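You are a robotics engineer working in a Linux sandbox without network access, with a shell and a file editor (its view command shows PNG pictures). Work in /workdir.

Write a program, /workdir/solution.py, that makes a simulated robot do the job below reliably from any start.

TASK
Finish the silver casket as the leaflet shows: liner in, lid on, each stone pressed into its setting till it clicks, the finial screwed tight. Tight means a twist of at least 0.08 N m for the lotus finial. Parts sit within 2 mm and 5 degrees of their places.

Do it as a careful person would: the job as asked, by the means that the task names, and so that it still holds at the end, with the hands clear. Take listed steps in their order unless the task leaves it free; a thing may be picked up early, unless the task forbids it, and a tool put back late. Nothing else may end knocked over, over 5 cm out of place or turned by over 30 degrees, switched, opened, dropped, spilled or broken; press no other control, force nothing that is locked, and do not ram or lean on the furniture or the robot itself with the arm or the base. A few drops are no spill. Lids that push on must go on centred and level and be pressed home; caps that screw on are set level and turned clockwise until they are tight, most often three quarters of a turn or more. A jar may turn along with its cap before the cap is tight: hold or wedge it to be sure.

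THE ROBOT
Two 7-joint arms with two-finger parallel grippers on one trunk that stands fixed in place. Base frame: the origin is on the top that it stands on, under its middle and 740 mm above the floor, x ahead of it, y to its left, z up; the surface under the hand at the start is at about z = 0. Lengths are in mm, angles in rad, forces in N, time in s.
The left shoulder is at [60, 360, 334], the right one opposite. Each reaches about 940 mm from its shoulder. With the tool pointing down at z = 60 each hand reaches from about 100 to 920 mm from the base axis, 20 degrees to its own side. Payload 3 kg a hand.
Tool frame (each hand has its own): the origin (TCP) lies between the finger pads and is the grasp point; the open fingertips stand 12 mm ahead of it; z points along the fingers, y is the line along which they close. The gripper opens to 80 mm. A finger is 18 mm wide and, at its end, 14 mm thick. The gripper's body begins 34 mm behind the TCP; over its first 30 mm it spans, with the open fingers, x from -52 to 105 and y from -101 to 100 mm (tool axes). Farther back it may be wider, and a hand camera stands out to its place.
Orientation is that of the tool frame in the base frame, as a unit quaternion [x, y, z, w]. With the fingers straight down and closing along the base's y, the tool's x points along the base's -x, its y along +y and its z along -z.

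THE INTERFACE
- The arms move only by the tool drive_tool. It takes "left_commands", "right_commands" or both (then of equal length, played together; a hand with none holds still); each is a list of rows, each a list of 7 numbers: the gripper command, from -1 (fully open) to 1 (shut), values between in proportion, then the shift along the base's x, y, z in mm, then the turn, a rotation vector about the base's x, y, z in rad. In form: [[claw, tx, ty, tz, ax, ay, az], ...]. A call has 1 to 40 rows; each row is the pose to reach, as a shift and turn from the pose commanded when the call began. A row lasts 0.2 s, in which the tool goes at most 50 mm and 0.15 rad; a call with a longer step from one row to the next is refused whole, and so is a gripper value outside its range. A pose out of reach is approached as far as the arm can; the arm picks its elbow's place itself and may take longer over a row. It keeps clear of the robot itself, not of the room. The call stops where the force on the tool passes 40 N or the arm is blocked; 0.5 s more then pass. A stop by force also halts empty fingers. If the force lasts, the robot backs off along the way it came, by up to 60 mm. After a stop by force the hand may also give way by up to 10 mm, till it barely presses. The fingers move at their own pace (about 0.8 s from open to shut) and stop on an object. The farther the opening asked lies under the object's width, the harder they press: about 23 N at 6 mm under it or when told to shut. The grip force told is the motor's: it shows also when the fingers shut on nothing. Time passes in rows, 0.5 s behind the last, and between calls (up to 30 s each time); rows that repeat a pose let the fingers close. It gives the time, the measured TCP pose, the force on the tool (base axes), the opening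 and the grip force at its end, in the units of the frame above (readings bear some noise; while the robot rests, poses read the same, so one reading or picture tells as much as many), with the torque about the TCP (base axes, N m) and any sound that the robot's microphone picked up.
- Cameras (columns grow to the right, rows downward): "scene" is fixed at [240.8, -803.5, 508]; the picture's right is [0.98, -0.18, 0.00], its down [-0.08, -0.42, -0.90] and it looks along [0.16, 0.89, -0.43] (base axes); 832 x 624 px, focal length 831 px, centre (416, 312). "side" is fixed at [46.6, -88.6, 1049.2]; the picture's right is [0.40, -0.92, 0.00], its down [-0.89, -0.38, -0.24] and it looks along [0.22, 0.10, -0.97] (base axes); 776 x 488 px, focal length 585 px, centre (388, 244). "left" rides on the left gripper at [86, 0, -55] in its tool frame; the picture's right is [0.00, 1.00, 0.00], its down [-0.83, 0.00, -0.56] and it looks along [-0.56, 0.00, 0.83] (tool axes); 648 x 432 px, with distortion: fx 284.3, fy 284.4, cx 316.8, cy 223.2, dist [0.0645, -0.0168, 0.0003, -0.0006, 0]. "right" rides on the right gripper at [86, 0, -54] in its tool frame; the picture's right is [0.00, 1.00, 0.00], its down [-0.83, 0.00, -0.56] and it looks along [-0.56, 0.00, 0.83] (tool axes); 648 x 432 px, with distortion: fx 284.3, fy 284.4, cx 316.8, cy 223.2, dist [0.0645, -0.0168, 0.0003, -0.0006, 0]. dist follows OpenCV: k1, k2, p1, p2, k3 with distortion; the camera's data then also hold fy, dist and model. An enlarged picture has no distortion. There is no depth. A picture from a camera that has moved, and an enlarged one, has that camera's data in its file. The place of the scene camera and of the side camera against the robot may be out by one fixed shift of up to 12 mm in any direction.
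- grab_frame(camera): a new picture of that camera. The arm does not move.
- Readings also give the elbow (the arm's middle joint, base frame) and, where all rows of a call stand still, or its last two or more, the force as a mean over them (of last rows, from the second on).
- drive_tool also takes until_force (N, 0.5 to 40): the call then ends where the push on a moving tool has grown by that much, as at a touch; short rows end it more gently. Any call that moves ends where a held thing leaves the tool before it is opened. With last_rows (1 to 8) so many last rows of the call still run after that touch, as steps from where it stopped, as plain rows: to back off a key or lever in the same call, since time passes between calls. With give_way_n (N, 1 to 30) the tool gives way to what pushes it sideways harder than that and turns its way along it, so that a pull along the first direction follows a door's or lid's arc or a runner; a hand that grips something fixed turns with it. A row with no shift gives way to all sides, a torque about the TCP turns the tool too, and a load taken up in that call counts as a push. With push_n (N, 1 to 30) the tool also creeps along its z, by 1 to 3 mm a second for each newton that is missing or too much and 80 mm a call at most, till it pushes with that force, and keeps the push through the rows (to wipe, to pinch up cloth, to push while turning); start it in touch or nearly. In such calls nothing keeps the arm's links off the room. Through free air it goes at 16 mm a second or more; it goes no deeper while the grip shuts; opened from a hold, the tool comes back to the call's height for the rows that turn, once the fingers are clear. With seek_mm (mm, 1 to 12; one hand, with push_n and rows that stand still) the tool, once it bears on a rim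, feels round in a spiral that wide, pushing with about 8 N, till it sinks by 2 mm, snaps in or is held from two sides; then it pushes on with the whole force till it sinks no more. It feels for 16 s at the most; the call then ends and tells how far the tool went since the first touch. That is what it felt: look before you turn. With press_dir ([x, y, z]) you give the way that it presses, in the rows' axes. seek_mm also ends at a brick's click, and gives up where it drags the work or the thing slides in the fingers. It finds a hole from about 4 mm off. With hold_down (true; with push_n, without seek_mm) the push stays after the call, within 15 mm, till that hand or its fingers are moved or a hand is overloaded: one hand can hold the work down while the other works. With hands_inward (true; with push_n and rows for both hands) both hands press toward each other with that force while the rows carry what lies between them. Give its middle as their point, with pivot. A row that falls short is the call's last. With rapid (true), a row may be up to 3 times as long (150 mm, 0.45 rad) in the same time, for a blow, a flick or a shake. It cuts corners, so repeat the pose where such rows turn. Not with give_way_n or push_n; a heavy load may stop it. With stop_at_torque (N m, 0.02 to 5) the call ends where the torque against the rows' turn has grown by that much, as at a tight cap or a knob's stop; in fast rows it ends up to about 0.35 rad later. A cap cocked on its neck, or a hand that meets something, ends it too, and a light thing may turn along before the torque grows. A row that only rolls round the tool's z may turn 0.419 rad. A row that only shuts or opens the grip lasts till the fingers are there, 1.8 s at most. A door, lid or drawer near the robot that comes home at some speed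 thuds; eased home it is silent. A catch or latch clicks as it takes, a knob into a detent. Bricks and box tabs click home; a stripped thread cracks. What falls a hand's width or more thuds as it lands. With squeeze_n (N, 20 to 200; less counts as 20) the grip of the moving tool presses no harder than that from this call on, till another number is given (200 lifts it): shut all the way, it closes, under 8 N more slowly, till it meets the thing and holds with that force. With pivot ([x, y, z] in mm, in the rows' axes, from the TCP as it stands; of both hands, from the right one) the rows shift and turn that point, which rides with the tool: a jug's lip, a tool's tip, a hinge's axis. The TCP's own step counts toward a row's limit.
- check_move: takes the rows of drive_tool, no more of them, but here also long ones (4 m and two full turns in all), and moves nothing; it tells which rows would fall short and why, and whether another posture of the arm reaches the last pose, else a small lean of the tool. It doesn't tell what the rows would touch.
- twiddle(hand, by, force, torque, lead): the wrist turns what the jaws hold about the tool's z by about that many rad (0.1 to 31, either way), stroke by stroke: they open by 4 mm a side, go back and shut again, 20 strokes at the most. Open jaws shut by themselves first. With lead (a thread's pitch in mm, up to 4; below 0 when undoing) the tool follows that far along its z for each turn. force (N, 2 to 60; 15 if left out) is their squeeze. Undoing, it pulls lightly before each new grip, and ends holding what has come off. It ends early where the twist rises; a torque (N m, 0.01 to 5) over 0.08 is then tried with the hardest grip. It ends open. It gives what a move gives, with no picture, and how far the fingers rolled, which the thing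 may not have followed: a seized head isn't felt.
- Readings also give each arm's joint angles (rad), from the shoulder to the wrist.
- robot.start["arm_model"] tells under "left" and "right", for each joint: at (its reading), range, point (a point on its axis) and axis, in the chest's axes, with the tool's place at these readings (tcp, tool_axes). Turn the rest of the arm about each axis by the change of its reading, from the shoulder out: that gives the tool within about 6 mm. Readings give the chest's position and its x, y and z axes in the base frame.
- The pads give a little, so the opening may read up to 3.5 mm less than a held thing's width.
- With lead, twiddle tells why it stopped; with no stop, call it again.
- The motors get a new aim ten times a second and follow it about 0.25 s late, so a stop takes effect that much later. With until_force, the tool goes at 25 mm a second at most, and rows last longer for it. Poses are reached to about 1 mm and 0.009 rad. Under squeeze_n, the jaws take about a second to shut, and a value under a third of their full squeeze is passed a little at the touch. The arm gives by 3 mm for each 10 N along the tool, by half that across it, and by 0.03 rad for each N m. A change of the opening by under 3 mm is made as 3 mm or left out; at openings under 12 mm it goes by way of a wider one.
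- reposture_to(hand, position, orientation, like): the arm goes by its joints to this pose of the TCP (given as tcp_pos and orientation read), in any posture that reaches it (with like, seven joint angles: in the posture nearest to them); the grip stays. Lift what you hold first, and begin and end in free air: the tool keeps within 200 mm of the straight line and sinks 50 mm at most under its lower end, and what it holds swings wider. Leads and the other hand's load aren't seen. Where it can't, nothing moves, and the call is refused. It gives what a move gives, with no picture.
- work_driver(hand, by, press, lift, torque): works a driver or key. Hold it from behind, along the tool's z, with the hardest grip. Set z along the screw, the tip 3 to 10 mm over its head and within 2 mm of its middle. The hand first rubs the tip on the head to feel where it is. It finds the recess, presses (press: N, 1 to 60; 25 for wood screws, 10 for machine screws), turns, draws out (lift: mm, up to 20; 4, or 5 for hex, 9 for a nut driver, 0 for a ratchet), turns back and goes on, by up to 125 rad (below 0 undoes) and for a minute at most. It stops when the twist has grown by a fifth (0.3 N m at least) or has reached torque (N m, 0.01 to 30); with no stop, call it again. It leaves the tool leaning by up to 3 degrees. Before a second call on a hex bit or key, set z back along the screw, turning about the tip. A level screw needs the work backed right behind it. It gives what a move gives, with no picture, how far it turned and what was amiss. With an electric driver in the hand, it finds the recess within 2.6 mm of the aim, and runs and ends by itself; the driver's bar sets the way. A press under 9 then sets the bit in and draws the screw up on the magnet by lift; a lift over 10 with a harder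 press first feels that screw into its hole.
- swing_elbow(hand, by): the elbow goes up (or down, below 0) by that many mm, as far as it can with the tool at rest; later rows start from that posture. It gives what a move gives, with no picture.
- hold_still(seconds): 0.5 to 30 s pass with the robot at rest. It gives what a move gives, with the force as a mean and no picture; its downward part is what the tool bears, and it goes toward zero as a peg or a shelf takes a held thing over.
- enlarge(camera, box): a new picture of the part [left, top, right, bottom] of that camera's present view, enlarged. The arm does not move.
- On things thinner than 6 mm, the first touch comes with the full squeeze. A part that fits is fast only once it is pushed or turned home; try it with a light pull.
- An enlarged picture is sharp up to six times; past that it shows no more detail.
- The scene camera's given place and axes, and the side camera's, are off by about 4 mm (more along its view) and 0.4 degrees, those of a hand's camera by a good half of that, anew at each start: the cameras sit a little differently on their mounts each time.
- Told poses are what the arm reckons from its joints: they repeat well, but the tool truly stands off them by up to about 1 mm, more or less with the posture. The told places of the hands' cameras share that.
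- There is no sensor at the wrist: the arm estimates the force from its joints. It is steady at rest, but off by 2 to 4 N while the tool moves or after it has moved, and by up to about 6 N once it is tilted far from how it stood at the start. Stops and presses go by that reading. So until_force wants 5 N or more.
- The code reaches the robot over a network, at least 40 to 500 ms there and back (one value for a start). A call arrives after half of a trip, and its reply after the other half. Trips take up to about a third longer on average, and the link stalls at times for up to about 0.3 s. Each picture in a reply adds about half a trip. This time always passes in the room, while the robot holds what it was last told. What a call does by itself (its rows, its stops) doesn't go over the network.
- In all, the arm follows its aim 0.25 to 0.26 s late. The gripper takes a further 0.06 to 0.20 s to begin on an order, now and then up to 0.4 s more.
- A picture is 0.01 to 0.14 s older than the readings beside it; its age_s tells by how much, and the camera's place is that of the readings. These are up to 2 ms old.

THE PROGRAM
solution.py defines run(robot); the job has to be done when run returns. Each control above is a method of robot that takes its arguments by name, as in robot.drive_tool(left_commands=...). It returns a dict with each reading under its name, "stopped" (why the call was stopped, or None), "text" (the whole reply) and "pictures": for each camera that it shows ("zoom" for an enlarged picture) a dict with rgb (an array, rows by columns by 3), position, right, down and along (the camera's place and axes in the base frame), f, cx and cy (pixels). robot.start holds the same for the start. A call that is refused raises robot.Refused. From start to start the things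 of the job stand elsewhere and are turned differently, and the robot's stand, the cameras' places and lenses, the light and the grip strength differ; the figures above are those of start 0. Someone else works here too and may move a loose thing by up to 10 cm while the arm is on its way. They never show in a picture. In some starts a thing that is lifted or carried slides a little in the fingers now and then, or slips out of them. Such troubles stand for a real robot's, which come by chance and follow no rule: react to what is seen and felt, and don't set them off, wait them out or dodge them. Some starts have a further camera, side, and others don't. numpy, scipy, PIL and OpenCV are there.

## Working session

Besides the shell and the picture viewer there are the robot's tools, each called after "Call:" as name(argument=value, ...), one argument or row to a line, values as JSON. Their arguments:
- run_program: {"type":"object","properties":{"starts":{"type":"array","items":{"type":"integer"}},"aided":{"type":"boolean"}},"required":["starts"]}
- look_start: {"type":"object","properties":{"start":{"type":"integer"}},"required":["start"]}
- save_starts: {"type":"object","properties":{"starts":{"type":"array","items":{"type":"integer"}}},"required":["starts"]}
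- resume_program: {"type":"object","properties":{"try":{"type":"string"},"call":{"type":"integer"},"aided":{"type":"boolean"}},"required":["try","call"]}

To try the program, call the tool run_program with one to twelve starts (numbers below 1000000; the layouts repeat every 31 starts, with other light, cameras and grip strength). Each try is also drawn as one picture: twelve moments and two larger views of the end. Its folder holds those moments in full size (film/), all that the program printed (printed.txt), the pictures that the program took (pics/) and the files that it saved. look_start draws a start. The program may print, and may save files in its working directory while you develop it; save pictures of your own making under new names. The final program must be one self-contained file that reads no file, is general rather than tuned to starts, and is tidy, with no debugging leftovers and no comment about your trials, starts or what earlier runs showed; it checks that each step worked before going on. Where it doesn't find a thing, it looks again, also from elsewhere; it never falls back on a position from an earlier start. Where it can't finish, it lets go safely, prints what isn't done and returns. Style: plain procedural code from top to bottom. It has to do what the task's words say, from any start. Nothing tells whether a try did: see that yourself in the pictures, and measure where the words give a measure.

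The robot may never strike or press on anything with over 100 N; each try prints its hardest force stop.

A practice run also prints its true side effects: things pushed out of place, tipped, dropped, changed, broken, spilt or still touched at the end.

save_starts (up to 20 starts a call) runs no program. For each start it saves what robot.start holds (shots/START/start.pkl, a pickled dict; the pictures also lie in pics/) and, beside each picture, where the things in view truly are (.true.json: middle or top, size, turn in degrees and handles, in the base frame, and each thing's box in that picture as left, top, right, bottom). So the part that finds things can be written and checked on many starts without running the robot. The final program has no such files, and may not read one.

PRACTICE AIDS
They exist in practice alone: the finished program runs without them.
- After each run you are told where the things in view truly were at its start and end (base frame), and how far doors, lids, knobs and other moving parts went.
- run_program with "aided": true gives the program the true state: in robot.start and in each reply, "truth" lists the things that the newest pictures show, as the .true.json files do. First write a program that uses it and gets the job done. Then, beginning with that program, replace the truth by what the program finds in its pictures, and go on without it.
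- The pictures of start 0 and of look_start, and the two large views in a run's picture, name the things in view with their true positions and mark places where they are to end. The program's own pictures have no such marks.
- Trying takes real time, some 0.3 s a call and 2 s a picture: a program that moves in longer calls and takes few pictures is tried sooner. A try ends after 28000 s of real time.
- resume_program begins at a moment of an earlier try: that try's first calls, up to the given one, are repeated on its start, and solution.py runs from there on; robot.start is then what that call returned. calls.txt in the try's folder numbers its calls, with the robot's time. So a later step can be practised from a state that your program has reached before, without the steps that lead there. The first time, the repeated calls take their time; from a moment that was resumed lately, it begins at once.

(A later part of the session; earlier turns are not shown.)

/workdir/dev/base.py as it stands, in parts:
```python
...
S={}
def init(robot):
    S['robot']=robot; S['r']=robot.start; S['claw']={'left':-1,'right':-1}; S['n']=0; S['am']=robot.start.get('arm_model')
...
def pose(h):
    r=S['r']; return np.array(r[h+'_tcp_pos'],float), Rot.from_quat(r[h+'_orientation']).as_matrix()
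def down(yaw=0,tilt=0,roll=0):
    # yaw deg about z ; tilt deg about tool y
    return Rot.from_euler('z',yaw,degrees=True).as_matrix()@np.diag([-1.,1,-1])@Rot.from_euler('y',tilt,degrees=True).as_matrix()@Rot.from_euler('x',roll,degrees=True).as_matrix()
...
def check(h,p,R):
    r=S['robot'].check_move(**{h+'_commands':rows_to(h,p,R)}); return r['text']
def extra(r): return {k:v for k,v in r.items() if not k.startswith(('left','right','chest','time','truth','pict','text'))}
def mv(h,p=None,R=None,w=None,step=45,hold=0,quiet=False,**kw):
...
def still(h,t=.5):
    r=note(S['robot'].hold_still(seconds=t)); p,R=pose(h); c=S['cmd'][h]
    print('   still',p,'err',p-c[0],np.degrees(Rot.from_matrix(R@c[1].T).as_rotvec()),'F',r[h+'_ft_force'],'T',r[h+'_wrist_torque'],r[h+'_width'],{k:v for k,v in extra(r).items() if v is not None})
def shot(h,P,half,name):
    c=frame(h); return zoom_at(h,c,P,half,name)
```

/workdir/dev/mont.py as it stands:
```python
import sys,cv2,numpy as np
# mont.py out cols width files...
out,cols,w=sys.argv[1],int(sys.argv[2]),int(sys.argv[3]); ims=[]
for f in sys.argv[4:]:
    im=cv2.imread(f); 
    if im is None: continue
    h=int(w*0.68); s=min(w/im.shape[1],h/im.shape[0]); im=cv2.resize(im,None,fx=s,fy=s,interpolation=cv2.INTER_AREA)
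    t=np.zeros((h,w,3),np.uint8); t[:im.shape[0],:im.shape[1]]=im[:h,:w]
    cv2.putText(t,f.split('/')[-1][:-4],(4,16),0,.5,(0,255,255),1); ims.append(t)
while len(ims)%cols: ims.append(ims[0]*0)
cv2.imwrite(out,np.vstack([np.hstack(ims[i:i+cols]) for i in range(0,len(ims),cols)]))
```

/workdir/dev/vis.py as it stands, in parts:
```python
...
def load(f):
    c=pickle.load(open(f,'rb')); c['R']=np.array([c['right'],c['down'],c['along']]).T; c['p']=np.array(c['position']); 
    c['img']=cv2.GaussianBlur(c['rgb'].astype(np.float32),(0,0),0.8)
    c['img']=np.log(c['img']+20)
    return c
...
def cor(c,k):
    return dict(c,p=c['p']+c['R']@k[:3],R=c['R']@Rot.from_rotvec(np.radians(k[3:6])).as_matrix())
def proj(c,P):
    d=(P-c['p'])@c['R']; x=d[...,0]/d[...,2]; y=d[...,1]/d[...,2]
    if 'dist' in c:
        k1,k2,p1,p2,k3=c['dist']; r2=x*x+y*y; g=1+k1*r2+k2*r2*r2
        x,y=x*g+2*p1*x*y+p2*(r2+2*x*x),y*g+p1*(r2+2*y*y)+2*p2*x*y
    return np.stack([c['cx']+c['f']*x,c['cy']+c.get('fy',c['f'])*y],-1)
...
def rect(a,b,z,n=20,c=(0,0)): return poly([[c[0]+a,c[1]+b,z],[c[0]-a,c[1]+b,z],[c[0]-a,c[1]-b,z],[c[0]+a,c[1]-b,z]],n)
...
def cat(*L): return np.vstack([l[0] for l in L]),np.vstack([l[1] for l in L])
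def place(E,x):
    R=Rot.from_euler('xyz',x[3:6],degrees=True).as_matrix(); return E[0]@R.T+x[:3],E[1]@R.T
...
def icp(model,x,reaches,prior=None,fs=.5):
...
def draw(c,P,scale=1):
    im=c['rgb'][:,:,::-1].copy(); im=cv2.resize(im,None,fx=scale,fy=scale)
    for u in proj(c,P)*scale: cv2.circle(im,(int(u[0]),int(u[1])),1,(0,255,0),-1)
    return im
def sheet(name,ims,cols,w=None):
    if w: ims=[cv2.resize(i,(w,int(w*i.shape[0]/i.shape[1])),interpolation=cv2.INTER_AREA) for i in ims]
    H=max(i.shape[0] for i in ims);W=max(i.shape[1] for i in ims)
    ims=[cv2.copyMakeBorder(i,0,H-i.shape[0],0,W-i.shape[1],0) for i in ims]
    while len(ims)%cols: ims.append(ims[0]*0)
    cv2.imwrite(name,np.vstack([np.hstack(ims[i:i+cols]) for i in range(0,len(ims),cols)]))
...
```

View /workdir/v/m.png

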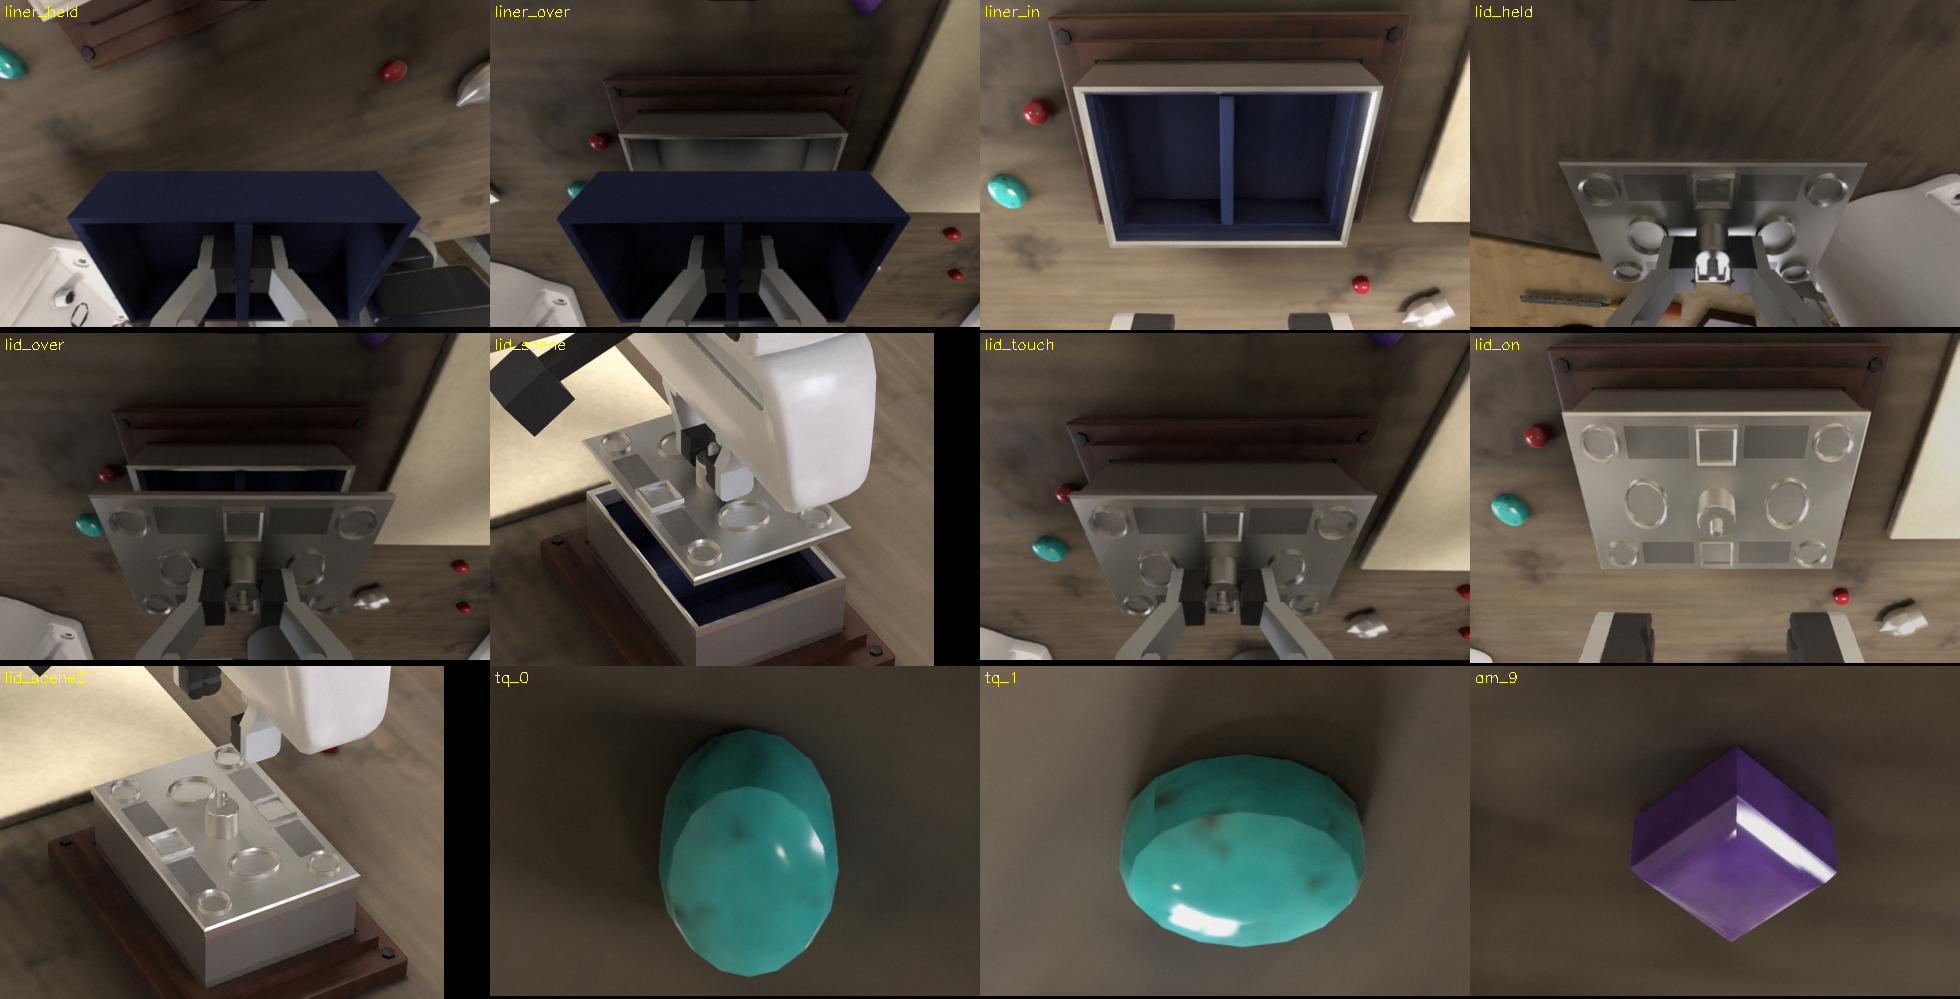

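```bash
cd /workdir
cd dev; cat > c5.py <<'E'
from vis import *
D='../runs/005_start1/'; k=np.load('k004.npy')
def L(n): return [cor(load(f),k) for f in sorted(glob.glob(D+n+'_*.pkl'))]
W={'tq':[-1,1,0],'am':[0,-1,1],'ga':[1,-1,0]}
A=np.arange(96)*2*np.pi/96; N=np.c_[np.cos(A),np.sin(A)]
def hull(c,w):
    s=np.log(cv2.GaussianBlur(c['rgb'].astype(np.float32),(0,0),1)+12)@np.array(w,np.float32)
    bg=np.median(s); fg=np.median(s[s>bg+.4]); m=(s>(bg+fg)/2).astype(np.uint8)
    n,lab,st,_=cv2.connectedComponentsWithStats(m); m=lab==1+st[1:,4].argmax()
    print('  bg fg',bg,fg,np.percentile(s[m],[5,95]))
    pts=np.argwhere(m)[:,::-1]+.5
    return (pts@N.T).max(0)+.3
def mesh(a,b,n,prof):
    t=np.arange(n)*2*np.pi/n; o=np.c_[a*np.cos(t),b*np.sin(t)] if n>4 else np.array([[a,b],[-a,b],[-a,-b],[a,-b]])
    return np.vstack([np.c_[o*s,np.full(n,z)] for s,z in prof])
ims=[]
for nm,x0,(a,b,H),ns in (('tq',[225,191.7,0,123],(8,11,11),(16,20,24)),('am',[360,-11.3,0,-127],(6.5,6.5,10),(4,)),('ga',[275,160.7,0,-81],(6,6,10),(16,20,24,32))):
    cs=L(nm); hs=[hull(c,W[nm]) for c in cs]
    for n in ns:
        def V(x): 
            prof=[(x[4],0),(x[5],x[6]),(x[7],H-x[8]),(x[9],H)]
            return place((mesh(a,b,n,prof),np.zeros((1,3))),np.r_[x[:3],0,0,x[3]])[0]
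        def res(x): return np.concatenate([(proj(c,V(x)+np.r_[x[10+2*i:12+2*i],0])@N.T).max(0)-h for i,(c,h) in enumerate(zip(cs,hs))]+[x[10:]*3,[(x[7]-.8)*1,(x[9]-.45)*1,(x[8]-1)*1]])
        o=least_squares(res,[*x0,1,1,7,.8,1,.45]+[0,0]*len(cs)); print(nm,n,o.x,np.sqrt(np.mean(o.fun**2)))
    for i in(0,1,len(cs)-1): ims.append(draw(cs[i],V(o.x)+np.r_[o.x[10+2*i:12+2*i],0])[50:390,150:500])
sheet('../v/m.png',ims,5)
E
python3 c5.py
```

```text
  bg fg -0.09983873 0.7823384 [0.5  0.92]
  bg fg -0.08919048 0.7852688 [0.51 0.89]
  bg fg -0.097557425 0.7612941 [0.49 0.87]
tq 16 [225.08 191.52  -0.05 123.7    0.98   0.99   6.41   0.91   2.36   0.45   0.1    0.08   0.04  -0.11  -0.14   0.03] 0.9823450098098021
tq 20 [225.08 191.53  -0.06 123.68   0.97   0.99   6.26   0.91   2.45   0.45   0.1    0.08   0.04  -0.1   -0.14   0.03] 1.0975682685717865
tq 24 [225.08 191.53  -0.08 123.67   0.97   0.99   6.31   0.91   2.39   0.45   0.1    0.08   0.04  -0.11  -0.14   0.03] 1.065837086635131
  bg fg -0.1629622 0.6350241 [0.47 0.74]
  bg fg -0.16147494 0.596625 [0.37 0.7 ]
  bg fg -0.1629548 0.5547552 [0.42 0.68]
  bg fg -0.16544533 0.5780723 [0.32 0.7 ]
am 4 [ 360.2   -11.09   -0.11 -126.23    1.      1.      6.1     0.94    3.11    0.45   -0.11   -0.34    0.      0.3     0.09   -0.      0.01    0.04] 0.482764067948928
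  bg fg 0.1104579 0.93584037 [0.6  1.14]
  bg fg 0.12570477 1.006216 [0.64 1.25]
ga 16 [274.61 160.57  -0.28 -81.11   0.95   1.     6.79   0.88   1.97   0.45   0.12  -0.11  -0.12   0.11] 1.0834710577509636
ga 20 [274.61 160.57  -0.28 -80.44   0.95   1.     6.77   0.89   2.04   0.45   0.12  -0.11  -0.12   0.11] 1.1229829725537361
ga 24 [274.61 160.57  -0.28 -81.6    0.95   1.     6.78   0.88   2.01   0.45   0.12  -0.11  -0.12   0.11] 1.0815420490653405
ga 32 [274.61 160.57  -0.28 -83.28   0.95   1.     6.77   0.89   2.09   0.45   0.12  -0.11  -0.12   0.11] 1.0707863683185437
```

View /workdir/v/m.png

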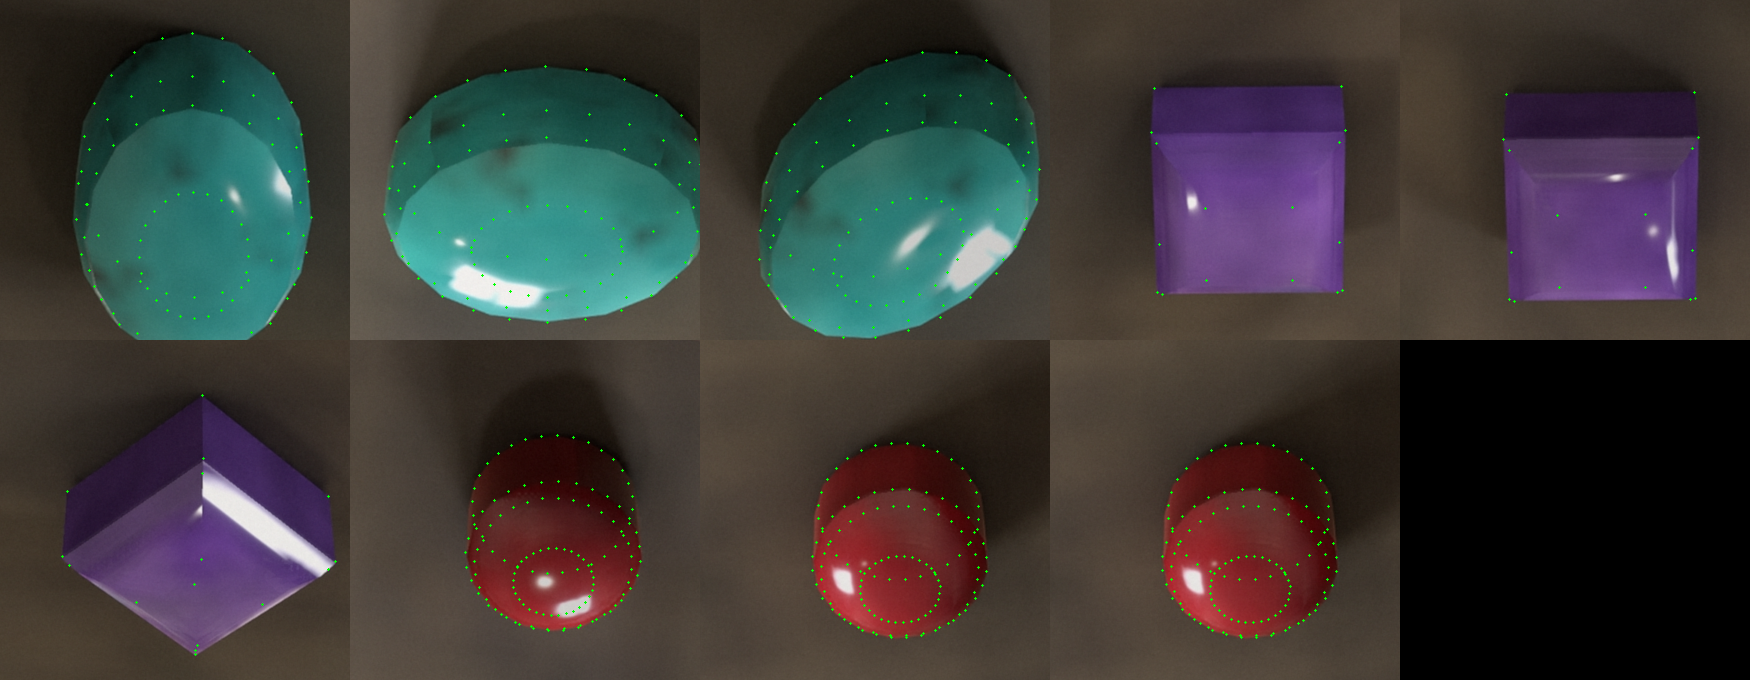

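```bash
cd /workdir/dev; tail -5 ../runs/005_start1/calls.txt; cat > c6.py <<'E'
from vis import *
D='../runs/005_start1/'; k=np.load('k004.npy')
c=cor(load(D+'lid_on.pkl'),k)
pan=cat(*[rect(12.5,7,0,10,(sx*23.5,sy*29)) for sx in(1,-1) for sy in(1,-1)],rect(59,41,-1.05,20))
print(icp(lambda x:[(c,*place(pan,x))],[263,61,56,0,0,90],[4,3,2]))
D='../runs/004_start1/'
def fin(c,x):
    # x: base xyz, yaw, pitch
    a,e=np.radians(x[3:5]); d=np.array([np.cos(a)*np.cos(e),np.sin(a)*np.cos(e),np.sin(e)]); v=c['p']-x[:3]-d*15; s=np.cross(d,v); s/=np.linalg.norm(s); t=np.cross(s,d)
    P=[];T=[]
    for h,r in [(1,9),(3,9),(5,9),(7,9),(13,10.3),(15,10.3),(17,10.3),(19,10.3)]:
        for g in(1,-1): P.append(x[:3]+d*h+g*s*r);T.append(d)
    for w in np.arange(24)*np.pi/12:
        if np.sin(w)>0 or v@d<-15: P.append(x[:3]+9*(s*np.cos(w)+t*np.sin(w)));T.append(-s*np.sin(w)+t*np.cos(w))
    return np.array(P),np.array(T)
cs=[cor(load(f),k) for f in sorted(glob.glob(D+'fin_*.pkl')) if 'w.' not in f]
a=np.radians(-52)
x,r=icp(lambda x:[(c,*fin(c,x)) for c in cs],[122+17*np.cos(a),-82.4+17*np.sin(a),10.2,128,0],[12,8,5,3,2]); print(x,r)
E
python3 c6.py; cd ..; cat > dev/e4.py <<'E'
def run(robot):
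    init(robot); h='right'; S['claw'][h]=0
    Lp=np.array([263.2,60.9,56])
    mv(h,[263,61,160],down(90))
    # fingertip height
    mv(h,[263,61-46,85],down(90),w=0); mv(h,[263,61-46,60],step=2,until_force=5); still(h); del S['cmd']; mv(h,[263,61-46,120]); del S['cmd']
    def stone(nm,P,yaw,w,tgt,tyaw,zt):
        mv(h,[P[0],P[1],120],down(yaw),w=w+14,quiet=True); mv(h,[P[0],P[1],40],quiet=True);mv(h,[P[0],P[1],zt]); mv(h,w=0,hold=4); still(h)
        mv(h,[P[0],P[1],110],quiet=True); shot(h,pose(h)[0]+[0,0,-10],16,nm+'_held')
        mv(h,[tgt[0],tgt[1],110],down(tyaw),quiet=True)
        mv(h,[tgt[0],tgt[1],56+zt+8]); still(h); shot(h,pose(h)[0]+[0,0,-14],22,nm+'_over')
        mv(h,[tgt[0],tgt[1],56+zt-4],step=1.5,until_force=5); still(h); shot(h,pose(h)[0]+[0,0,-10],16,nm+'_touch')
        for f in (10,18,26):
            mv(h,hold=5,push_n=f)
        shot(h,pose(h)[0]+[0,0,-10],16,nm+'_pressed')
        mv(h,w=w+8,hold=3); still(h); mv(h,[tgt[0],tgt[1],110]); del S['cmd']; mv(h,[tgt[0],tgt[1],100],down(tyaw,-25)); shot(h,[tgt[0],tgt[1],60],16,nm+'_set'); mv(h,[tgt[0],tgt[1],120],down(tyaw),quiet=True)
    stone('tq',[225.1,191.5],123.7,22,Lp+[0,31,0],90,15.5)
    stone('am',[360.2,-11.1],53.8,13,Lp+[29,0,0],0,15.5)
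    stone('ga',[274.6,160.6],90,12,Lp+[29,46,0],90,15.5)
E
cat dev/base.py dev/e4.py > solution.py
```

```text
93 95.9 s drive_tool
94 96.0 s grab_frame
95 96.1 s enlarge
96 96.2 s grab_frame
97 96.4 s enlarge
(array([263.46,  61.89,  55.44,  -0.14,   0.03,  90.26]), np.float64(0.12026690878227929))
[132.03 -95.33  10.07 128.39   0.03] 0.20094886404341455
```

```bash
cd /workdir; sed -i 's/\[263.2,60.9,56\]/[263.4,61.8,56]/' dev/e4.py; cat dev/base.py dev/e4.py > solution.py
```

```text
(no output)
```

Call:
resume_program(
  try="runs/005_start1",
  call=93,
  aided=true,
)

```text
start 1: the program ran to its end; ended at 189 s after 92 calls; force stops 2, the hardest at 132 N; side effects: none; picture: runs/006_start1/film.png
truly, at the start (base frame, mm): velvet liner middle [119.0, 74.0, 14.0], turned -109.0 degrees; casket lid middle [261.0, 318.0, 16.0], turned 21.0 degrees; oval turquoise middle [225.0, 191.0, 6.0], turned 123.0 degrees; oval turquoise middle [403.0, -29.0, 6.0], turned 19.0 degrees; square amethyst middle [360.0, -12.0, 5.0], turned -127.0 degrees; square amethyst middle [202.0, -249.0, 5.0], turned 152.0 degrees; round garnet middle [171.0, -158.0, 5.0], turned -102.0 degrees; round garnet middle [100.0, -200.0, 5.0], turned -137.0 degrees; round garnet middle [145.0, -34.0, 5.0], turned -135.0 degrees; round garnet middle [275.0, 160.0, 5.0], turned -81.0 degrees; lotus finial middle [122.0, -83.0, 11.0], turned -52.0 degrees; leaflet middle [587.0, 121.0, 133.0], turned -86.0 degrees; teal-stone link middle [353.0, -342.0, 25.0], turned -90.0 degrees; silver casket middle [263.0, 60.0, 32.0], turned -90.0 degrees; sorting board middle [283.0, -125.0, 4.0], turned -90.0 degrees; teal-stone link middle [293.0, -342.0, 25.0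], turned -90.0 degrees
truly, at the end (base frame, mm): velvet liner middle [264.0, 60.0, 30.0], turned -90.0 degrees; casket lid middle [264.0, 60.0, 62.0], turned 90.0 degrees; oval turquoise middle [264.0, 91.0, 63.0], turned 91.0 degrees; oval turquoise middle [403.0, -29.0, 6.0], turned 19.0 degrees; square amethyst middle [360.0, -12.0, 5.0], turned -127.0 degrees; square amethyst middle [202.0, -249.0, 5.0], turned 152.0 degrees; round garnet middle [171.0, -158.0, 5.0], turned -102.0 degrees; round garnet middle [100.0, -200.0, 5.0], turned -137.0 degrees; round garnet middle [145.0, -34.0, 5.0], turned -135.0 degrees; round garnet middle [293.0, 106.0, 62.0], turned -77.0 degrees; lotus finial middle [122.0, -83.0, 11.0], turned -52.0 degrees; silver casket middle [264.0, 60.0, 32.0], turned -90.0 degrees; sorting board middle [283.0, -125.0, 4.0], turned -90.0 degrees; leaflet middle [587.0, 121.0, 133.0], turned -86.0 degrees
 [0.2, 4.2, 5.1] w 25.9 0.0 t 165.8 {'stops so far': '2, the hardest at 132 N'}
right mv [274.6 160.6  15.5]  err [-0.1  1.4  1.6] [-1.22  0.41  0.16] F [0.8, 4.8, 4.7] w 10.8 25.1 t 167.6 {'stops so far': '2, the hardest at 132 N'}
   still [274.5 162.   17.1] err [-0.1  1.4  1.6] [-1.22  0.41  0.16] F [0.8, 4.8, 4.6] T [-0.74, -0.07, 0.11] 10.8 {'stops so far': '2, the hardest at 132 N'}
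right mv [292.4 107.8  79.5]  err [ 0.7  0.4 -0.5] [0.   0.16 0.  ] F [-0.5, -0.7, -0.7] w 10.8 24.7 t 171.9 {'stops so far': '2, the hardest at 132 N'}
   still [292.8 107.3  78.9] err [ 0.4 -0.5 -0.6] [0.   0.16 0.  ] F [-0.4, -0.7, -0.6] T [0.16, -0.03, 0.06] 10.8 {'stops so far': '2, the hardest at 132 N'}
right mv [292.4 107.8  67.5] {'until_force': 5} err [ 0.2 -0.1  6.9] [0.   0.16 0.  ] F [-1.9, -0.3, 0.0] w 10.8 24.8 t 174.9 {'stopped': "stopped in row 5 (right hand): the force on the tool changed by as much as was asked; the commanded pose now lies on the row's line, as far along as the tool got", 'stops so far': '2, the hardest at 132 N', 'stopped in row 5 (right hand)': "the force on the tool changed by as much as was asked; the commanded pose now lies on the row's line, as far along as the tool got"}
   still [292.7 107.7  74.4] err [0.1 0.  0. ] [0. 0. 0.] F [-1.9, -0.4, 0.0] T [0.1, -0.18, 0.06] 10.8 {'stops so far': '2, the hardest at 132 N'}
right mv [292.6 107.7  74.4] {'push_n': 10} err [ 0.3  0.4 -0.5] [-0.16 -0.16  0.  ] F [-3.5, -3.7, 9.9] w 10.8 25.2 t 178.0 {'stops so far': '2, the hardest at 132 N'}
right mv [292.9 108.1  73.9] {'push_n': 18} err [ 0.2  0.6 -2.4] [ 0.24 -0.08  0.16] F [-3.7, -5.1, 18.7] w 10.8 25.1 t 179.8 {'stops so far': '2, the hardest at 132 N'}
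right mv [293.1 108.7  71.5] {'push_n': 26} err [ 0.1  0.1 -0.1] [-0.08  0.08  0.  ] F [-5.3, -7.9, 26.6] w 10.8 25.1 t 181.6 {'stops so far': '2, the hardest at 132 N'}
right mv [293.2 108.8  71.4]  err [-0.1  0.   0.1] [-0.    0.16 -0.16] F [-2.0, -0.1, -0.2] w 19.7 0.1 t 183.8 {'stops so far': '2, the hardest at 132 N'}
   still [293.1 108.8  71.5] err [-0.1  0.   0.1] [-0.    0.16 -0.16] F [-2.2, 0.0, -0.3] T [-0.02, -0.18, 0.01] 19.7 {'stops so far': '2, the hardest at 132 N'}
right mv [292.4 107.8 110. ]  err [ -0.4  -1.5 -11.3] [-0.    0.16 -0.16] F [-0.3, -0.4, -1.7] w 19.7 0.0 t 185.7 {'stops so far': '2, the hardest at 132 N'}
right mv [292.4 107.8 100. ]  err [0.1 0.7 0.2] [ 0.07 -0.1   0.06] F [2.1, 0.0, -2.5] w 19.7 0.1 t 187.1 {'stops so far': '2, the hardest at 132 N'}
```

```bash
cd /workdir; sed -e "s/, 'stopped in row.*//" -e "s/'stops so far': '[^']*'//" -e "s/the force on the tool changed by as much as was asked; the commanded pose now lies on the row's line, as far along as the tool got/UF/" runs/006_start1/printed.txt | cut -c1-330 | head -40; cd runs/006_start1;  python3 ../../dev/mont.py ../../v/m.png 5 390 tq_held.png tq_over.png tq_touch.png tq_pressed.png tq_set.png ga_held.png ga_over.png ga_touch.png ga_pressed.png ga_set.png
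```

```text
right mv [263.  61. 160.]  err [ 0.5 -0.3 -1.1] [0.32 0.32 0.08] F [1.3, 0.2, -0.3] w 40.2 0.1 t 99.0 {}
right mv [263.  15.  85.]  err [ 0.   0.3 -0.7] [0.41 0.24 0.  ] F [0.0, 0.0, -0.5] w 0.0 18.0 t 100.0 {}
right mv [263.  15.  60.] {'until_force': 5} err [ 0.7  0.  11.4] [0.32 0.16 0.  ] F [0.2, -0.6, -1.5] w 0.3 0.0 t 102.3 {'stopped': 'stopped in row 9 (right hand): the force on the tool passed its limit at 40 N (the readings are from after the stop); the commanded pose is now the measured one', 
   still [263.6  15.1  71.5] err [-0.1  0.1  0.1] [0. 0. 0.] F [0.3, -0.5, -1.5] T [0.07, -0.01, -0.08] 0.0 {}
right mv [263.  15. 120.]  err [-0.2 -0.1  0.2] [0. 0. 0.] F [-0.5, -0.4, -1.6] w 0.0 0.0 t 104.3 {}
right mv [225.1 191.5  15.5]  err [ 0.2  0.3 -0.6] [-0.1   0.05 -0.01] F [-1.5, -0.9, 0.8] w 35.9 0.0 t 107.8 {}
right mv [225.1 191.5  15.5]  err [ 0.7  0.  -0.8] [-0.1   0.05 -0.01] F [-1.3, -1.1, 0.7] w 20.5 25.0 t 109.8 {}
   still [225.8 191.5  14.7] err [ 0.7  0.  -0.8] [-0.1   0.05 -0.01] F [-1.2, -1.0, 0.8] T [0.21, -0.16, 0.09] 20.5 {}
right mv [263.4  92.8  79.5]  err [ 0.4 -0.2 -0.2] [-0.16  0.   -0.16] F [0.2, 0.4, 2.0] w 20.0 24.9 t 114.8 {}
   still [263.8  92.7  78.9] err [ 0.4 -0.1 -0.6] [-0.16  0.   -0.16] F [0.1, 0.5, 1.9] T [0.07, -0.05, 0.05] 20.0 {}
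right mv [263.4  92.8  67.5] {'until_force': 5} err [-0.1 -0.1  5.6] [-0.16  0.   -0.16] F [-0.4, -0.4, 1.6] w 20.0 25.5 t 117.9 {'stopped': "stopped in row 6 (right hand): UF", 
   still [263.4  92.8  73.1] err [0.1 0.1 0. ] [0. 0. 0.] F [-0.5, 0.0, 1.3] T [0.06, -0.18, 0.0] 20.0 {}
right mv [263.3  92.7  73.1] {'push_n': 10} err [ 0.1  0.  -0.6] [-0.    0.    0.16] F [-1.3, -3.1, 9.9] w 20.0 25.0 t 121.0 {}
right mv [263.4  92.7  72.5] {'push_n': 18} err [ 0.   0.  -0.6] [0.   0.   0.08] F [-1.9, -5.4, 17.7] w 20.0 25.6 t 122.8 {}
right mv [263.4  92.7  71.9] {'push_n': 26} err [ 0.2  0.2 -0.7] [0. 0. 0.] F [-2.5, -9.3, 28.0] w 20.2 25.2 t 124.6 {}
right mv [263.6  92.9  71.2]  err [0.  0.1 0.1] [-0.   -0.   -0.24] F [-1.3, -0.1, 0.4] w 30.2 0.2 t 127.4 {}
   still [263.6  93.   71.3] err [0.  0.1 0.1] [-0.   -0.   -0.24] F [-1.1, -0.3, 0.5] T [0.1, -0.32, 0.03] 30.2 {}
right mv [263.4  92.8 110. ]  err [ 0.5 -0.2 -8.7] [-0.   -0.   -0.24] F [-1.1, 0.2, -0.6] w 30.2 0.1 t 129.2 {}
right mv [263.4  92.8 100. ]  err [-0.7  0.4  0.2] [0.24 0.04 0.18] F [1.5, -0.9, -0.8] w 30.2 0.1 t 130.9 {}
right mv [360.2 -11.1  15.5]  err [0.  0.6 8.6] [0.61 0.31 0.46] F [-0.1, -1.3, 1.6] w 27.3 0.2 t 136.1 {'stopped': 'stopped in row 1 (right hand): the force on the tool passed its limit at 132 N (the readings are from after the stop); the commanded pose is now the measured one', 
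right mv [360.2 -10.5  24.1]  err [0.  0.  0.1] [-0.1  -0.05 -0.  ] F [-0.1, -0.2, 0.0] w 0.0 18.5 t 138.1 {}
   still [360.2 -10.5  24.2] err [0.  0.  0.1] [-0.1  -0.05 -0.  ] F [0.0, -0.1, -0.2] T [0.03, -0.13, 0.0] 0.0 {}
right mv [292.4  61.8  79.5]  err [-0.2 -0.2 -0.1] [-0.34  0.   -0.23] F [-0.3, 0.4, -0.2] w 0.0 18.5 t 143.2 {}
   still [292.2  61.5  79.6] err [-0.2 -0.3  0.1] [-0.34  0.   -0.11] F [-0.2, 0.5, -0.4] T [-0.04, -0.04, 0.1] 0.0 {}
right mv [292.4  61.8  67.5] {'until_force': 5} err [-0.3  0.2  4.1] [-0.34  0.   -0.11] F [1.0, 0.5, -0.6] w 0.0 18.4 t 146.6 {'stopped': "stopped in row 7 (right hand): UF", 
   still [292.2  62.   71.7] err [0.1 0.  0.1] [0. 0. 0.] F [0.9, 0.5, -0.6] T [-0.03, 0.04, 0.11] 0.0 {}
right mv [292.1  62.   71.6] {'push_n': 10} err [ 0.2  0.2 -0.1] [-0.   -0.11  0.  ] F [-1.1, -3.7, 11.2] w 0.0 18.2 t 149.7 {}
right mv [292.3  62.2  71.5] {'push_n': 18} err [0.1 0.  0. ] [0. 0. 0.] F [-2.1, -5.7, 17.3] w 0.0 18.6 t 151.5 {}
right mv [292.4  62.2  71.5] {'push_n': 26} err [ 0.   0.  -0.1] [-0.    0.    0.11] F [-3.5, -8.4, 26.2] w 0.0 18.9 t 153.3 {}
right mv [292.4  62.2  71.4]  err [ 0.  -0.1  0.1] [-0.11  0.11 -0.12] F [0.3, 0.8, -0.4] w 21.1 0.0 t 155.7 {}
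   still [292.4  62.1  71.5] err [ 0.  -0.1  0.1] [-0.11  0.11 -0.12] F [0.4, 1.0, -0.5] T [-0.09, -0.07, 0.13] 21.1 {}
right mv [292.4  61.8 110. ]  err [-0.4 -0.3 -8.5] [ 0.    0.11 -0.11] F [0.6, 1.1, -0.2] w 21.1 0.1 t 157.5 {}
right mv [292.4  61.8 100. ]  err [ 0.1 -0.1 -0.9] [ 0.22 -0.07  0.05] F [1.1, -1.0, 0.5] w 21.1 0.1 t 159.4 {}
right mv [274.6 160.6  15.5]  err [0.1 1.4 1.6] [-1.22  0.24  0.  ] F [0.2, 4.2, 5.1] w 25.9 0.0 t 165.8 {}
right mv [274.6 160.6  15.5]  err [-0.1  1.4  1.6] [-1.22  0.41  0.16] F [0.8, 4.8, 4.7] w 10.8 25.1 t 167.6 {}
   still [274.5 162.   17.1] err [-0.1  1.4  1.6] [-1.22  0.41  0.16] F [0.8, 4.8, 4.6] T [-0.74, -0.07, 0.11] 10.8 {}
right mv [292.4 107.8  79.5]  err [ 0.7  0.4 -0.5] [0.   0.16 0.  ] F [-0.5, -0.7, -0.7] w 10.8 24.7 t 171.9 {}
   still [292.8 107.3  78.9] err [ 0.4 -0.5 -0.6] [0.   0.16 0.  ] F [-0.4, -0.7, -0.6] T [0.16, -0.03, 0.06] 10.8 {}
right mv [292.4 107.8  67.5] {'until_force': 5} err [ 0.2 -0.1  6.9] [0.   0.16 0.  ] F [-1.9, -0.3, 0.0] w 10.8 24.8 t 174.9 {'stopped': "stopped in row 5 (right hand): UF", 
   still [292.7 107.7  74.4] err [0.1 0.  0. ] [0. 0. 0.] F [-1.9, -0.4, 0.0] T [0.1, -0.18, 0.06] 10.8 {}
```

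View /workdir/v/m.png

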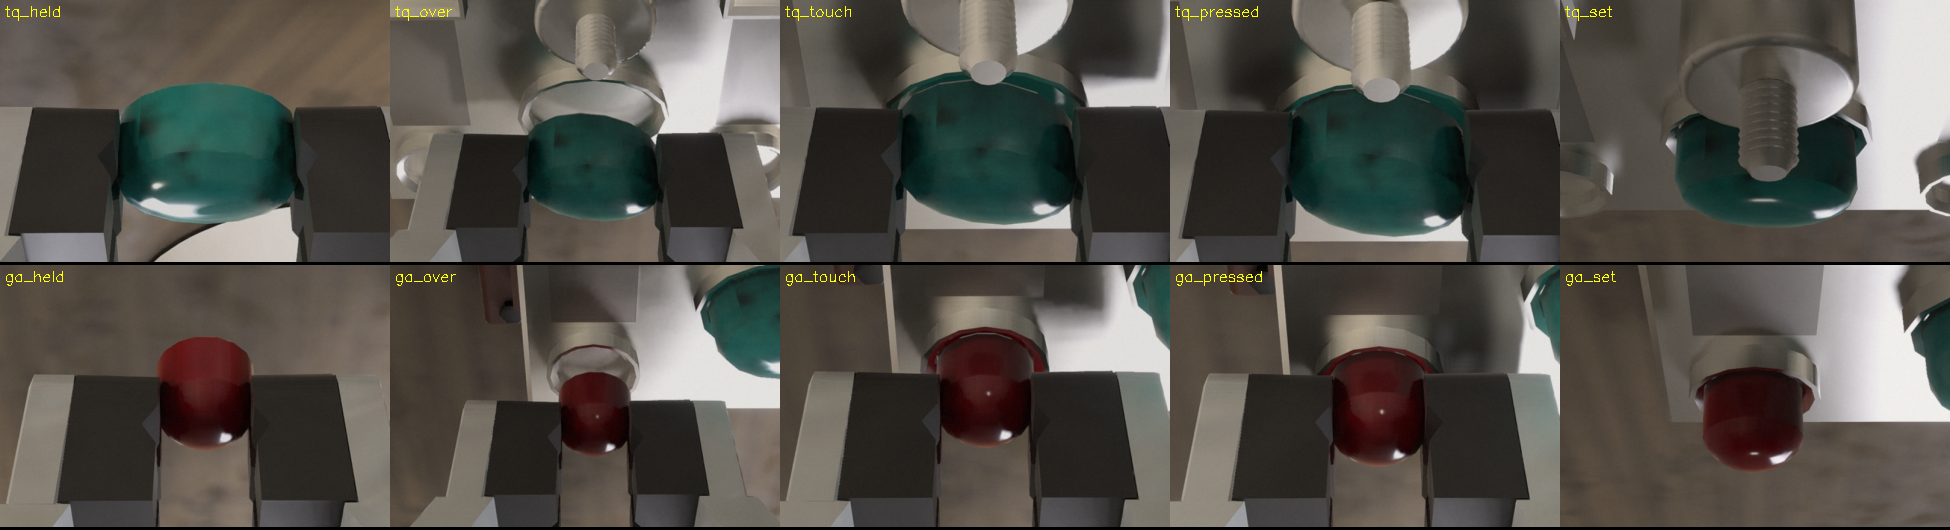

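```bash
cd /workdir
sed -i "s/def extra(r): return {k:v for k,v in r.items() if not k.startswith((/def extra(r): return {k:(v[-60:] if k=='stopped' and v and 'asked' not in v else 'UF' if k=='stopped' and v else v) for k,v in r.items() if not k.startswith(('stopped in','stops so',/" dev/base.py
cat > dev/e5.py <<'E'
def run(robot):
    init(robot); h='right'; S['claw'][h]=1-20/40
    Lp=np.array([263.4,61.8,56])
    def press(nm,tgt,yaw,top):
        mv(h,[tgt[0],tgt[1],115],down(yaw),w=0,hold=3,quiet=True)
        mv(h,[tgt[0],tgt[1],56+top+12+8],quiet=True)
        mv(h,[tgt[0],tgt[1],56+top+12-2],step=1,until_force=5)
        for f in (8,12,16,20,25,30):
            r=mv(h,hold=3,push_n=f)
        mv(h,S['cmd'][h][0]+[0,0,40]); del S['cmd']; mv(h,[tgt[0],tgt[1],100],down(yaw,-25),w=30,quiet=True); shot(h,[tgt[0],tgt[1],60],16,nm+'_set'); mv(h,[tgt[0],tgt[1],120],down(yaw),quiet=True)
    press('ga',Lp+[29,46,0],90,10)
    press('tq',Lp+[0,31,0],90,11)
    d=np.array([np.cos(np.radians(128.39)),np.sin(np.radians(128.39)),0]); B=np.array([132.03,-95.33,10.2])
    al=40; R=down(128.39,al); c=B+16*d; p=c-R@np.array([-2,0,6.8])
    print(p)
    mv(h,[220,-50,180],down(128.39),w=40,quiet=True)
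    for al2 in (40,30,20,10):
        print(al2,check(h,c-down(128.39,al2)@np.array([-2,0,6.8]),down(128.39,al2)))
E
cat dev/base.py dev/e5.py > solution.py; tail -1 runs/006_start1/calls.txt
```

```text
185 188.8 s drive_tool
```

Call:
resume_program(
  try="runs/006_start1",
  call=185,
  aided=true,
)

```text
start 1: the program ran to its end; ended at 226 s after 33 calls; force stops 3, the hardest at 211 N; side effects: none; picture: runs/007_start1/film.png
truly, at the start (base frame, mm): velvet liner middle [119.0, 74.0, 14.0], turned -109.0 degrees; casket lid middle [261.0, 318.0, 16.0], turned 21.0 degrees; oval turquoise middle [225.0, 191.0, 6.0], turned 123.0 degrees; oval turquoise middle [403.0, -29.0, 6.0], turned 19.0 degrees; square amethyst middle [360.0, -12.0, 5.0], turned -127.0 degrees; square amethyst middle [202.0, -249.0, 5.0], turned 152.0 degrees; round garnet middle [171.0, -158.0, 5.0], turned -102.0 degrees; round garnet middle [100.0, -200.0, 5.0], turned -137.0 degrees; round garnet middle [145.0, -34.0, 5.0], turned -135.0 degrees; round garnet middle [275.0, 160.0, 5.0], turned -81.0 degrees; lotus finial middle [122.0, -83.0, 11.0], turned -52.0 degrees; leaflet middle [587.0, 121.0, 133.0], turned -86.0 degrees; teal-stone link middle [353.0, -342.0, 25.0], turned -90.0 degrees; silver casket middle [263.0, 60.0, 32.0], turned -90.0 degrees; sorting board middle [283.0, -125.0, 4.0], turned -90.0 degrees; teal-stone link middle [293.0, -342.0, 25.0], turned -90.0 degrees
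truly, at the end (base frame, mm): casket lid middle [264.0, 61.0, 62.0], turned 90.0 degrees; oval turquoise middle [264.0, 92.0, 63.0], turned 86.0 degrees; oval turquoise middle [403.0, -29.0, 6.0], turned 19.0 degrees; square amethyst middle [360.0, -12.0, 5.0], turned -127.0 degrees; square amethyst middle [202.0, -249.0, 5.0], turned 152.0 degrees; round garnet middle [171.0, -158.0, 5.0], turned -102.0 degrees; round garnet middle [100.0, -200.0, 5.0], turned -137.0 degrees; round garnet middle [145.0, -34.0, 5.0], turned -135.0 degrees; round garnet middle [293.0, 107.0, 61.0], turned -76.0 degrees; lotus finial middle [122.0, -83.0, 11.0], turned -52.0 degrees; silver casket middle [264.0, 61.0, 32.0], turned -90.0 degrees; sorting board middle [283.0, -125.0, 4.0], turned -90.0 degrees; teal-stone link middle [233.0, -342.0, 25.0], turned -90.0 degrees; teal-stone link middle [293.0, -342.0, 25.0], turned -90.0 degrees; link rest middle [290.0, -342.0, 7.0], turned -90.0 degrees; teal-stone link middle [353.0, -342.0, 25.0], turned -90.0 degrees
right mv [292.4 107.8  76. ] {'until_force': 5} err [0.6 0.4 3.7] [-0.32 -0.16 -0.16] F [-0.6, 0.0, -0.8] w 0.0 19.5 t 195.0 {'stopped': 'UF'}
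right mv [293.  108.2  79.7] {'push_n': 8} err [ 0.  -0.1 -1.4] [ 0.16 -0.16  0.08] F [-0.4, 0.4, 6.3] w 0.0 19.6 t 196.4 {'heard': 'snap'}
right mv [293.  108.1  78.3] {'push_n': 12} err [ 0.   0.1 -0.1] [0. 0. 0.] F [-1.1, -1.4, 11.4] w 0.0 19.5 t 197.8 {}
right mv [293.  108.2  78.2] {'push_n': 16} err [ 0.   0.1 -0.1] [-0.08 -0.08 -0.  ] F [-1.8, -3.2, 16.1] w 0.0 19.3 t 199.2 {}
right mv [293.  108.3  78.1] {'push_n': 20} err [0.1 0.1 0. ] [0. 0. 0.] F [-2.4, -4.6, 19.2] w 0.0 19.0 t 200.6 {}
right mv [293.1 108.4  78.1] {'push_n': 25} err [ 0.   0.1 -0.1] [0. 0. 0.] F [-3.3, -6.5, 24.4] w 0.0 19.7 t 201.9 {}
right mv [293.1 108.5  78. ] {'push_n': 30} err [0.1 0.  0. ] [0. 0. 0.] F [-4.2, -8.5, 29.6] w 0.0 19.5 t 203.3 {}
right mv [293.2 108.5 118. ]  err [ -0.7  -1.3 -12.8] [-0.08  0.24 -0.08] F [-0.5, 0.1, -0.7] w 0.0 19.9 t 204.1 {}
right mv [263.4  92.8  77. ] {'until_force': 5} err [0.6 0.2 3.7] [0.   0.16 0.16] F [0.5, -0.2, 1.4] w 0.0 19.5 t 212.0 {'stopped': 'UF'}
right mv [264.   93.   80.7] {'push_n': 8} err [ 0.1  0.2 -0.1] [0. 0. 0.] F [-0.3, -1.9, 6.3] w 0.0 19.5 t 213.4 {}
right mv [264.1  93.2  80.6] {'push_n': 12} err [0.  0.1 0. ] [ 0.08 -0.08 -0.  ] F [-1.1, -3.5, 11.5] w 0.0 19.6 t 214.8 {}
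right mv [264.1  93.3  80.6] {'push_n': 16} err [ 0.1  0.1 -0.1] [-0.08  0.08  0.  ] F [-1.7, -4.9, 14.8] w 0.0 19.8 t 216.3 {}
right mv [264.2  93.4  80.5] {'push_n': 20} err [0. 0. 0.] [ 0.08 -0.08 -0.  ] F [-2.5, -7.1, 19.9] w 0.0 19.3 t 217.7 {}
right mv [264.2  93.4  80.5] {'push_n': 25} err [ 0.   0.  -0.1] [ 0.   -0.    0.16] F [-3.5, -9.0, 25.5] w 0.0 19.8 t 219.1 {}
right mv [264.2  93.4  80.4] {'push_n': 30} err [0. 0. 0.] [0. 0. 0.] F [-4.0, -10.1, 28.4] w 0.0 20.0 t 220.4 {}
right mv [264.2  93.4 120.4]  err [ -0.8  -0.5 -10.5] [-0.    0.   -0.16] F [1.4, 0.7, -1.1] w 0.0 19.6 t 221.2 {}
[120.33 -80.56  16.69]
40 right hand would fall short: row 6 (row 6: the arm would meet the robot's body; short by 5.0 mm and 0.017 rad; no clear posture reaches the last pose from here; it does with the tool turned by [-0.122, 0.157, -0.175] rad about the base axes)
30 every row is in reach
20 every row is in reach
10 every row is in reach
```

```bash
cd /workdir; tail -34 runs/007_start1/calls.txt; head -3 runs/007_start1/printed.txt; ls runs/007_start1 runs/007_start1/film; cd runs/007_start1; python3 ../../dev/mont.py ../../v/m.png 3 600 ga_set.png tq_set.png film/10*
```

```text
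185 190.5 s drive_tool
186 191.9 s drive_tool
187 192.7 s drive_tool
188 195.0 s drive_tool
189 196.4 s drive_tool
190 197.8 s drive_tool
191 199.2 s drive_tool
192 200.6 s drive_tool
193 201.9 s drive_tool
194 203.3 s drive_tool
195 204.1 s drive_tool
196 205.6 s drive_tool
197 205.7 s grab_frame
198 205.8 s enlarge
199 207.2 s drive_tool
200 208.6 s drive_tool
201 209.4 s drive_tool
202 212.0 s drive_tool
203 213.4 s drive_tool
204 214.8 s drive_tool
205 216.3 s drive_tool
206 217.7 s drive_tool
207 219.1 s drive_tool
208 220.4 s drive_tool
209 221.2 s drive_tool
210 222.6 s drive_tool
211 222.7 s grab_frame
212 222.8 s enlarge
213 224.3 s drive_tool
214 225.9 s drive_tool
215 225.9 s check_move
216 226.0 s check_move
217 226.1 s check_move
218 226.2 s check_move
right mv [292.4 107.8  76. ] {'until_force': 5} err [0.6 0.4 3.7] [-0.32 -0.16 -0.16] F [-0.6, 0.0, -0.8] w 0.0 19.5 t 195.0 {'stopped': 'UF'}
right mv [293.  108.2  79.7] {'push_n': 8} err [ 0.  -0.1 -1.4] [ 0.16 -0.16  0.08] F [-0.4, 0.4, 6.3] w 0.0 19.6 t 196.4 {'heard': 'snap'}
right mv [293.  108.1  78.3] {'push_n': 12} err [ 0.   0.1 -0.1] [0. 0. 0.] F [-1.1, -1.4, 11.4] w 0.0 19.5 t 197.8 {}
runs/007_start1:
calls.txt
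film
film.png
ga_set.pkl
ga_set.png
pics
printed.txt
solution.py
tq_set.pkl
tq_set.png

runs/007_start1/film:
00_95s.png
01_100s.png
02_112s.png
03_118s.png
04_133s.png
05_140s.png
06_156s.png
07_165s.png
08_186s.png
09_196s.png
10_219s.png
11_226s.png
```

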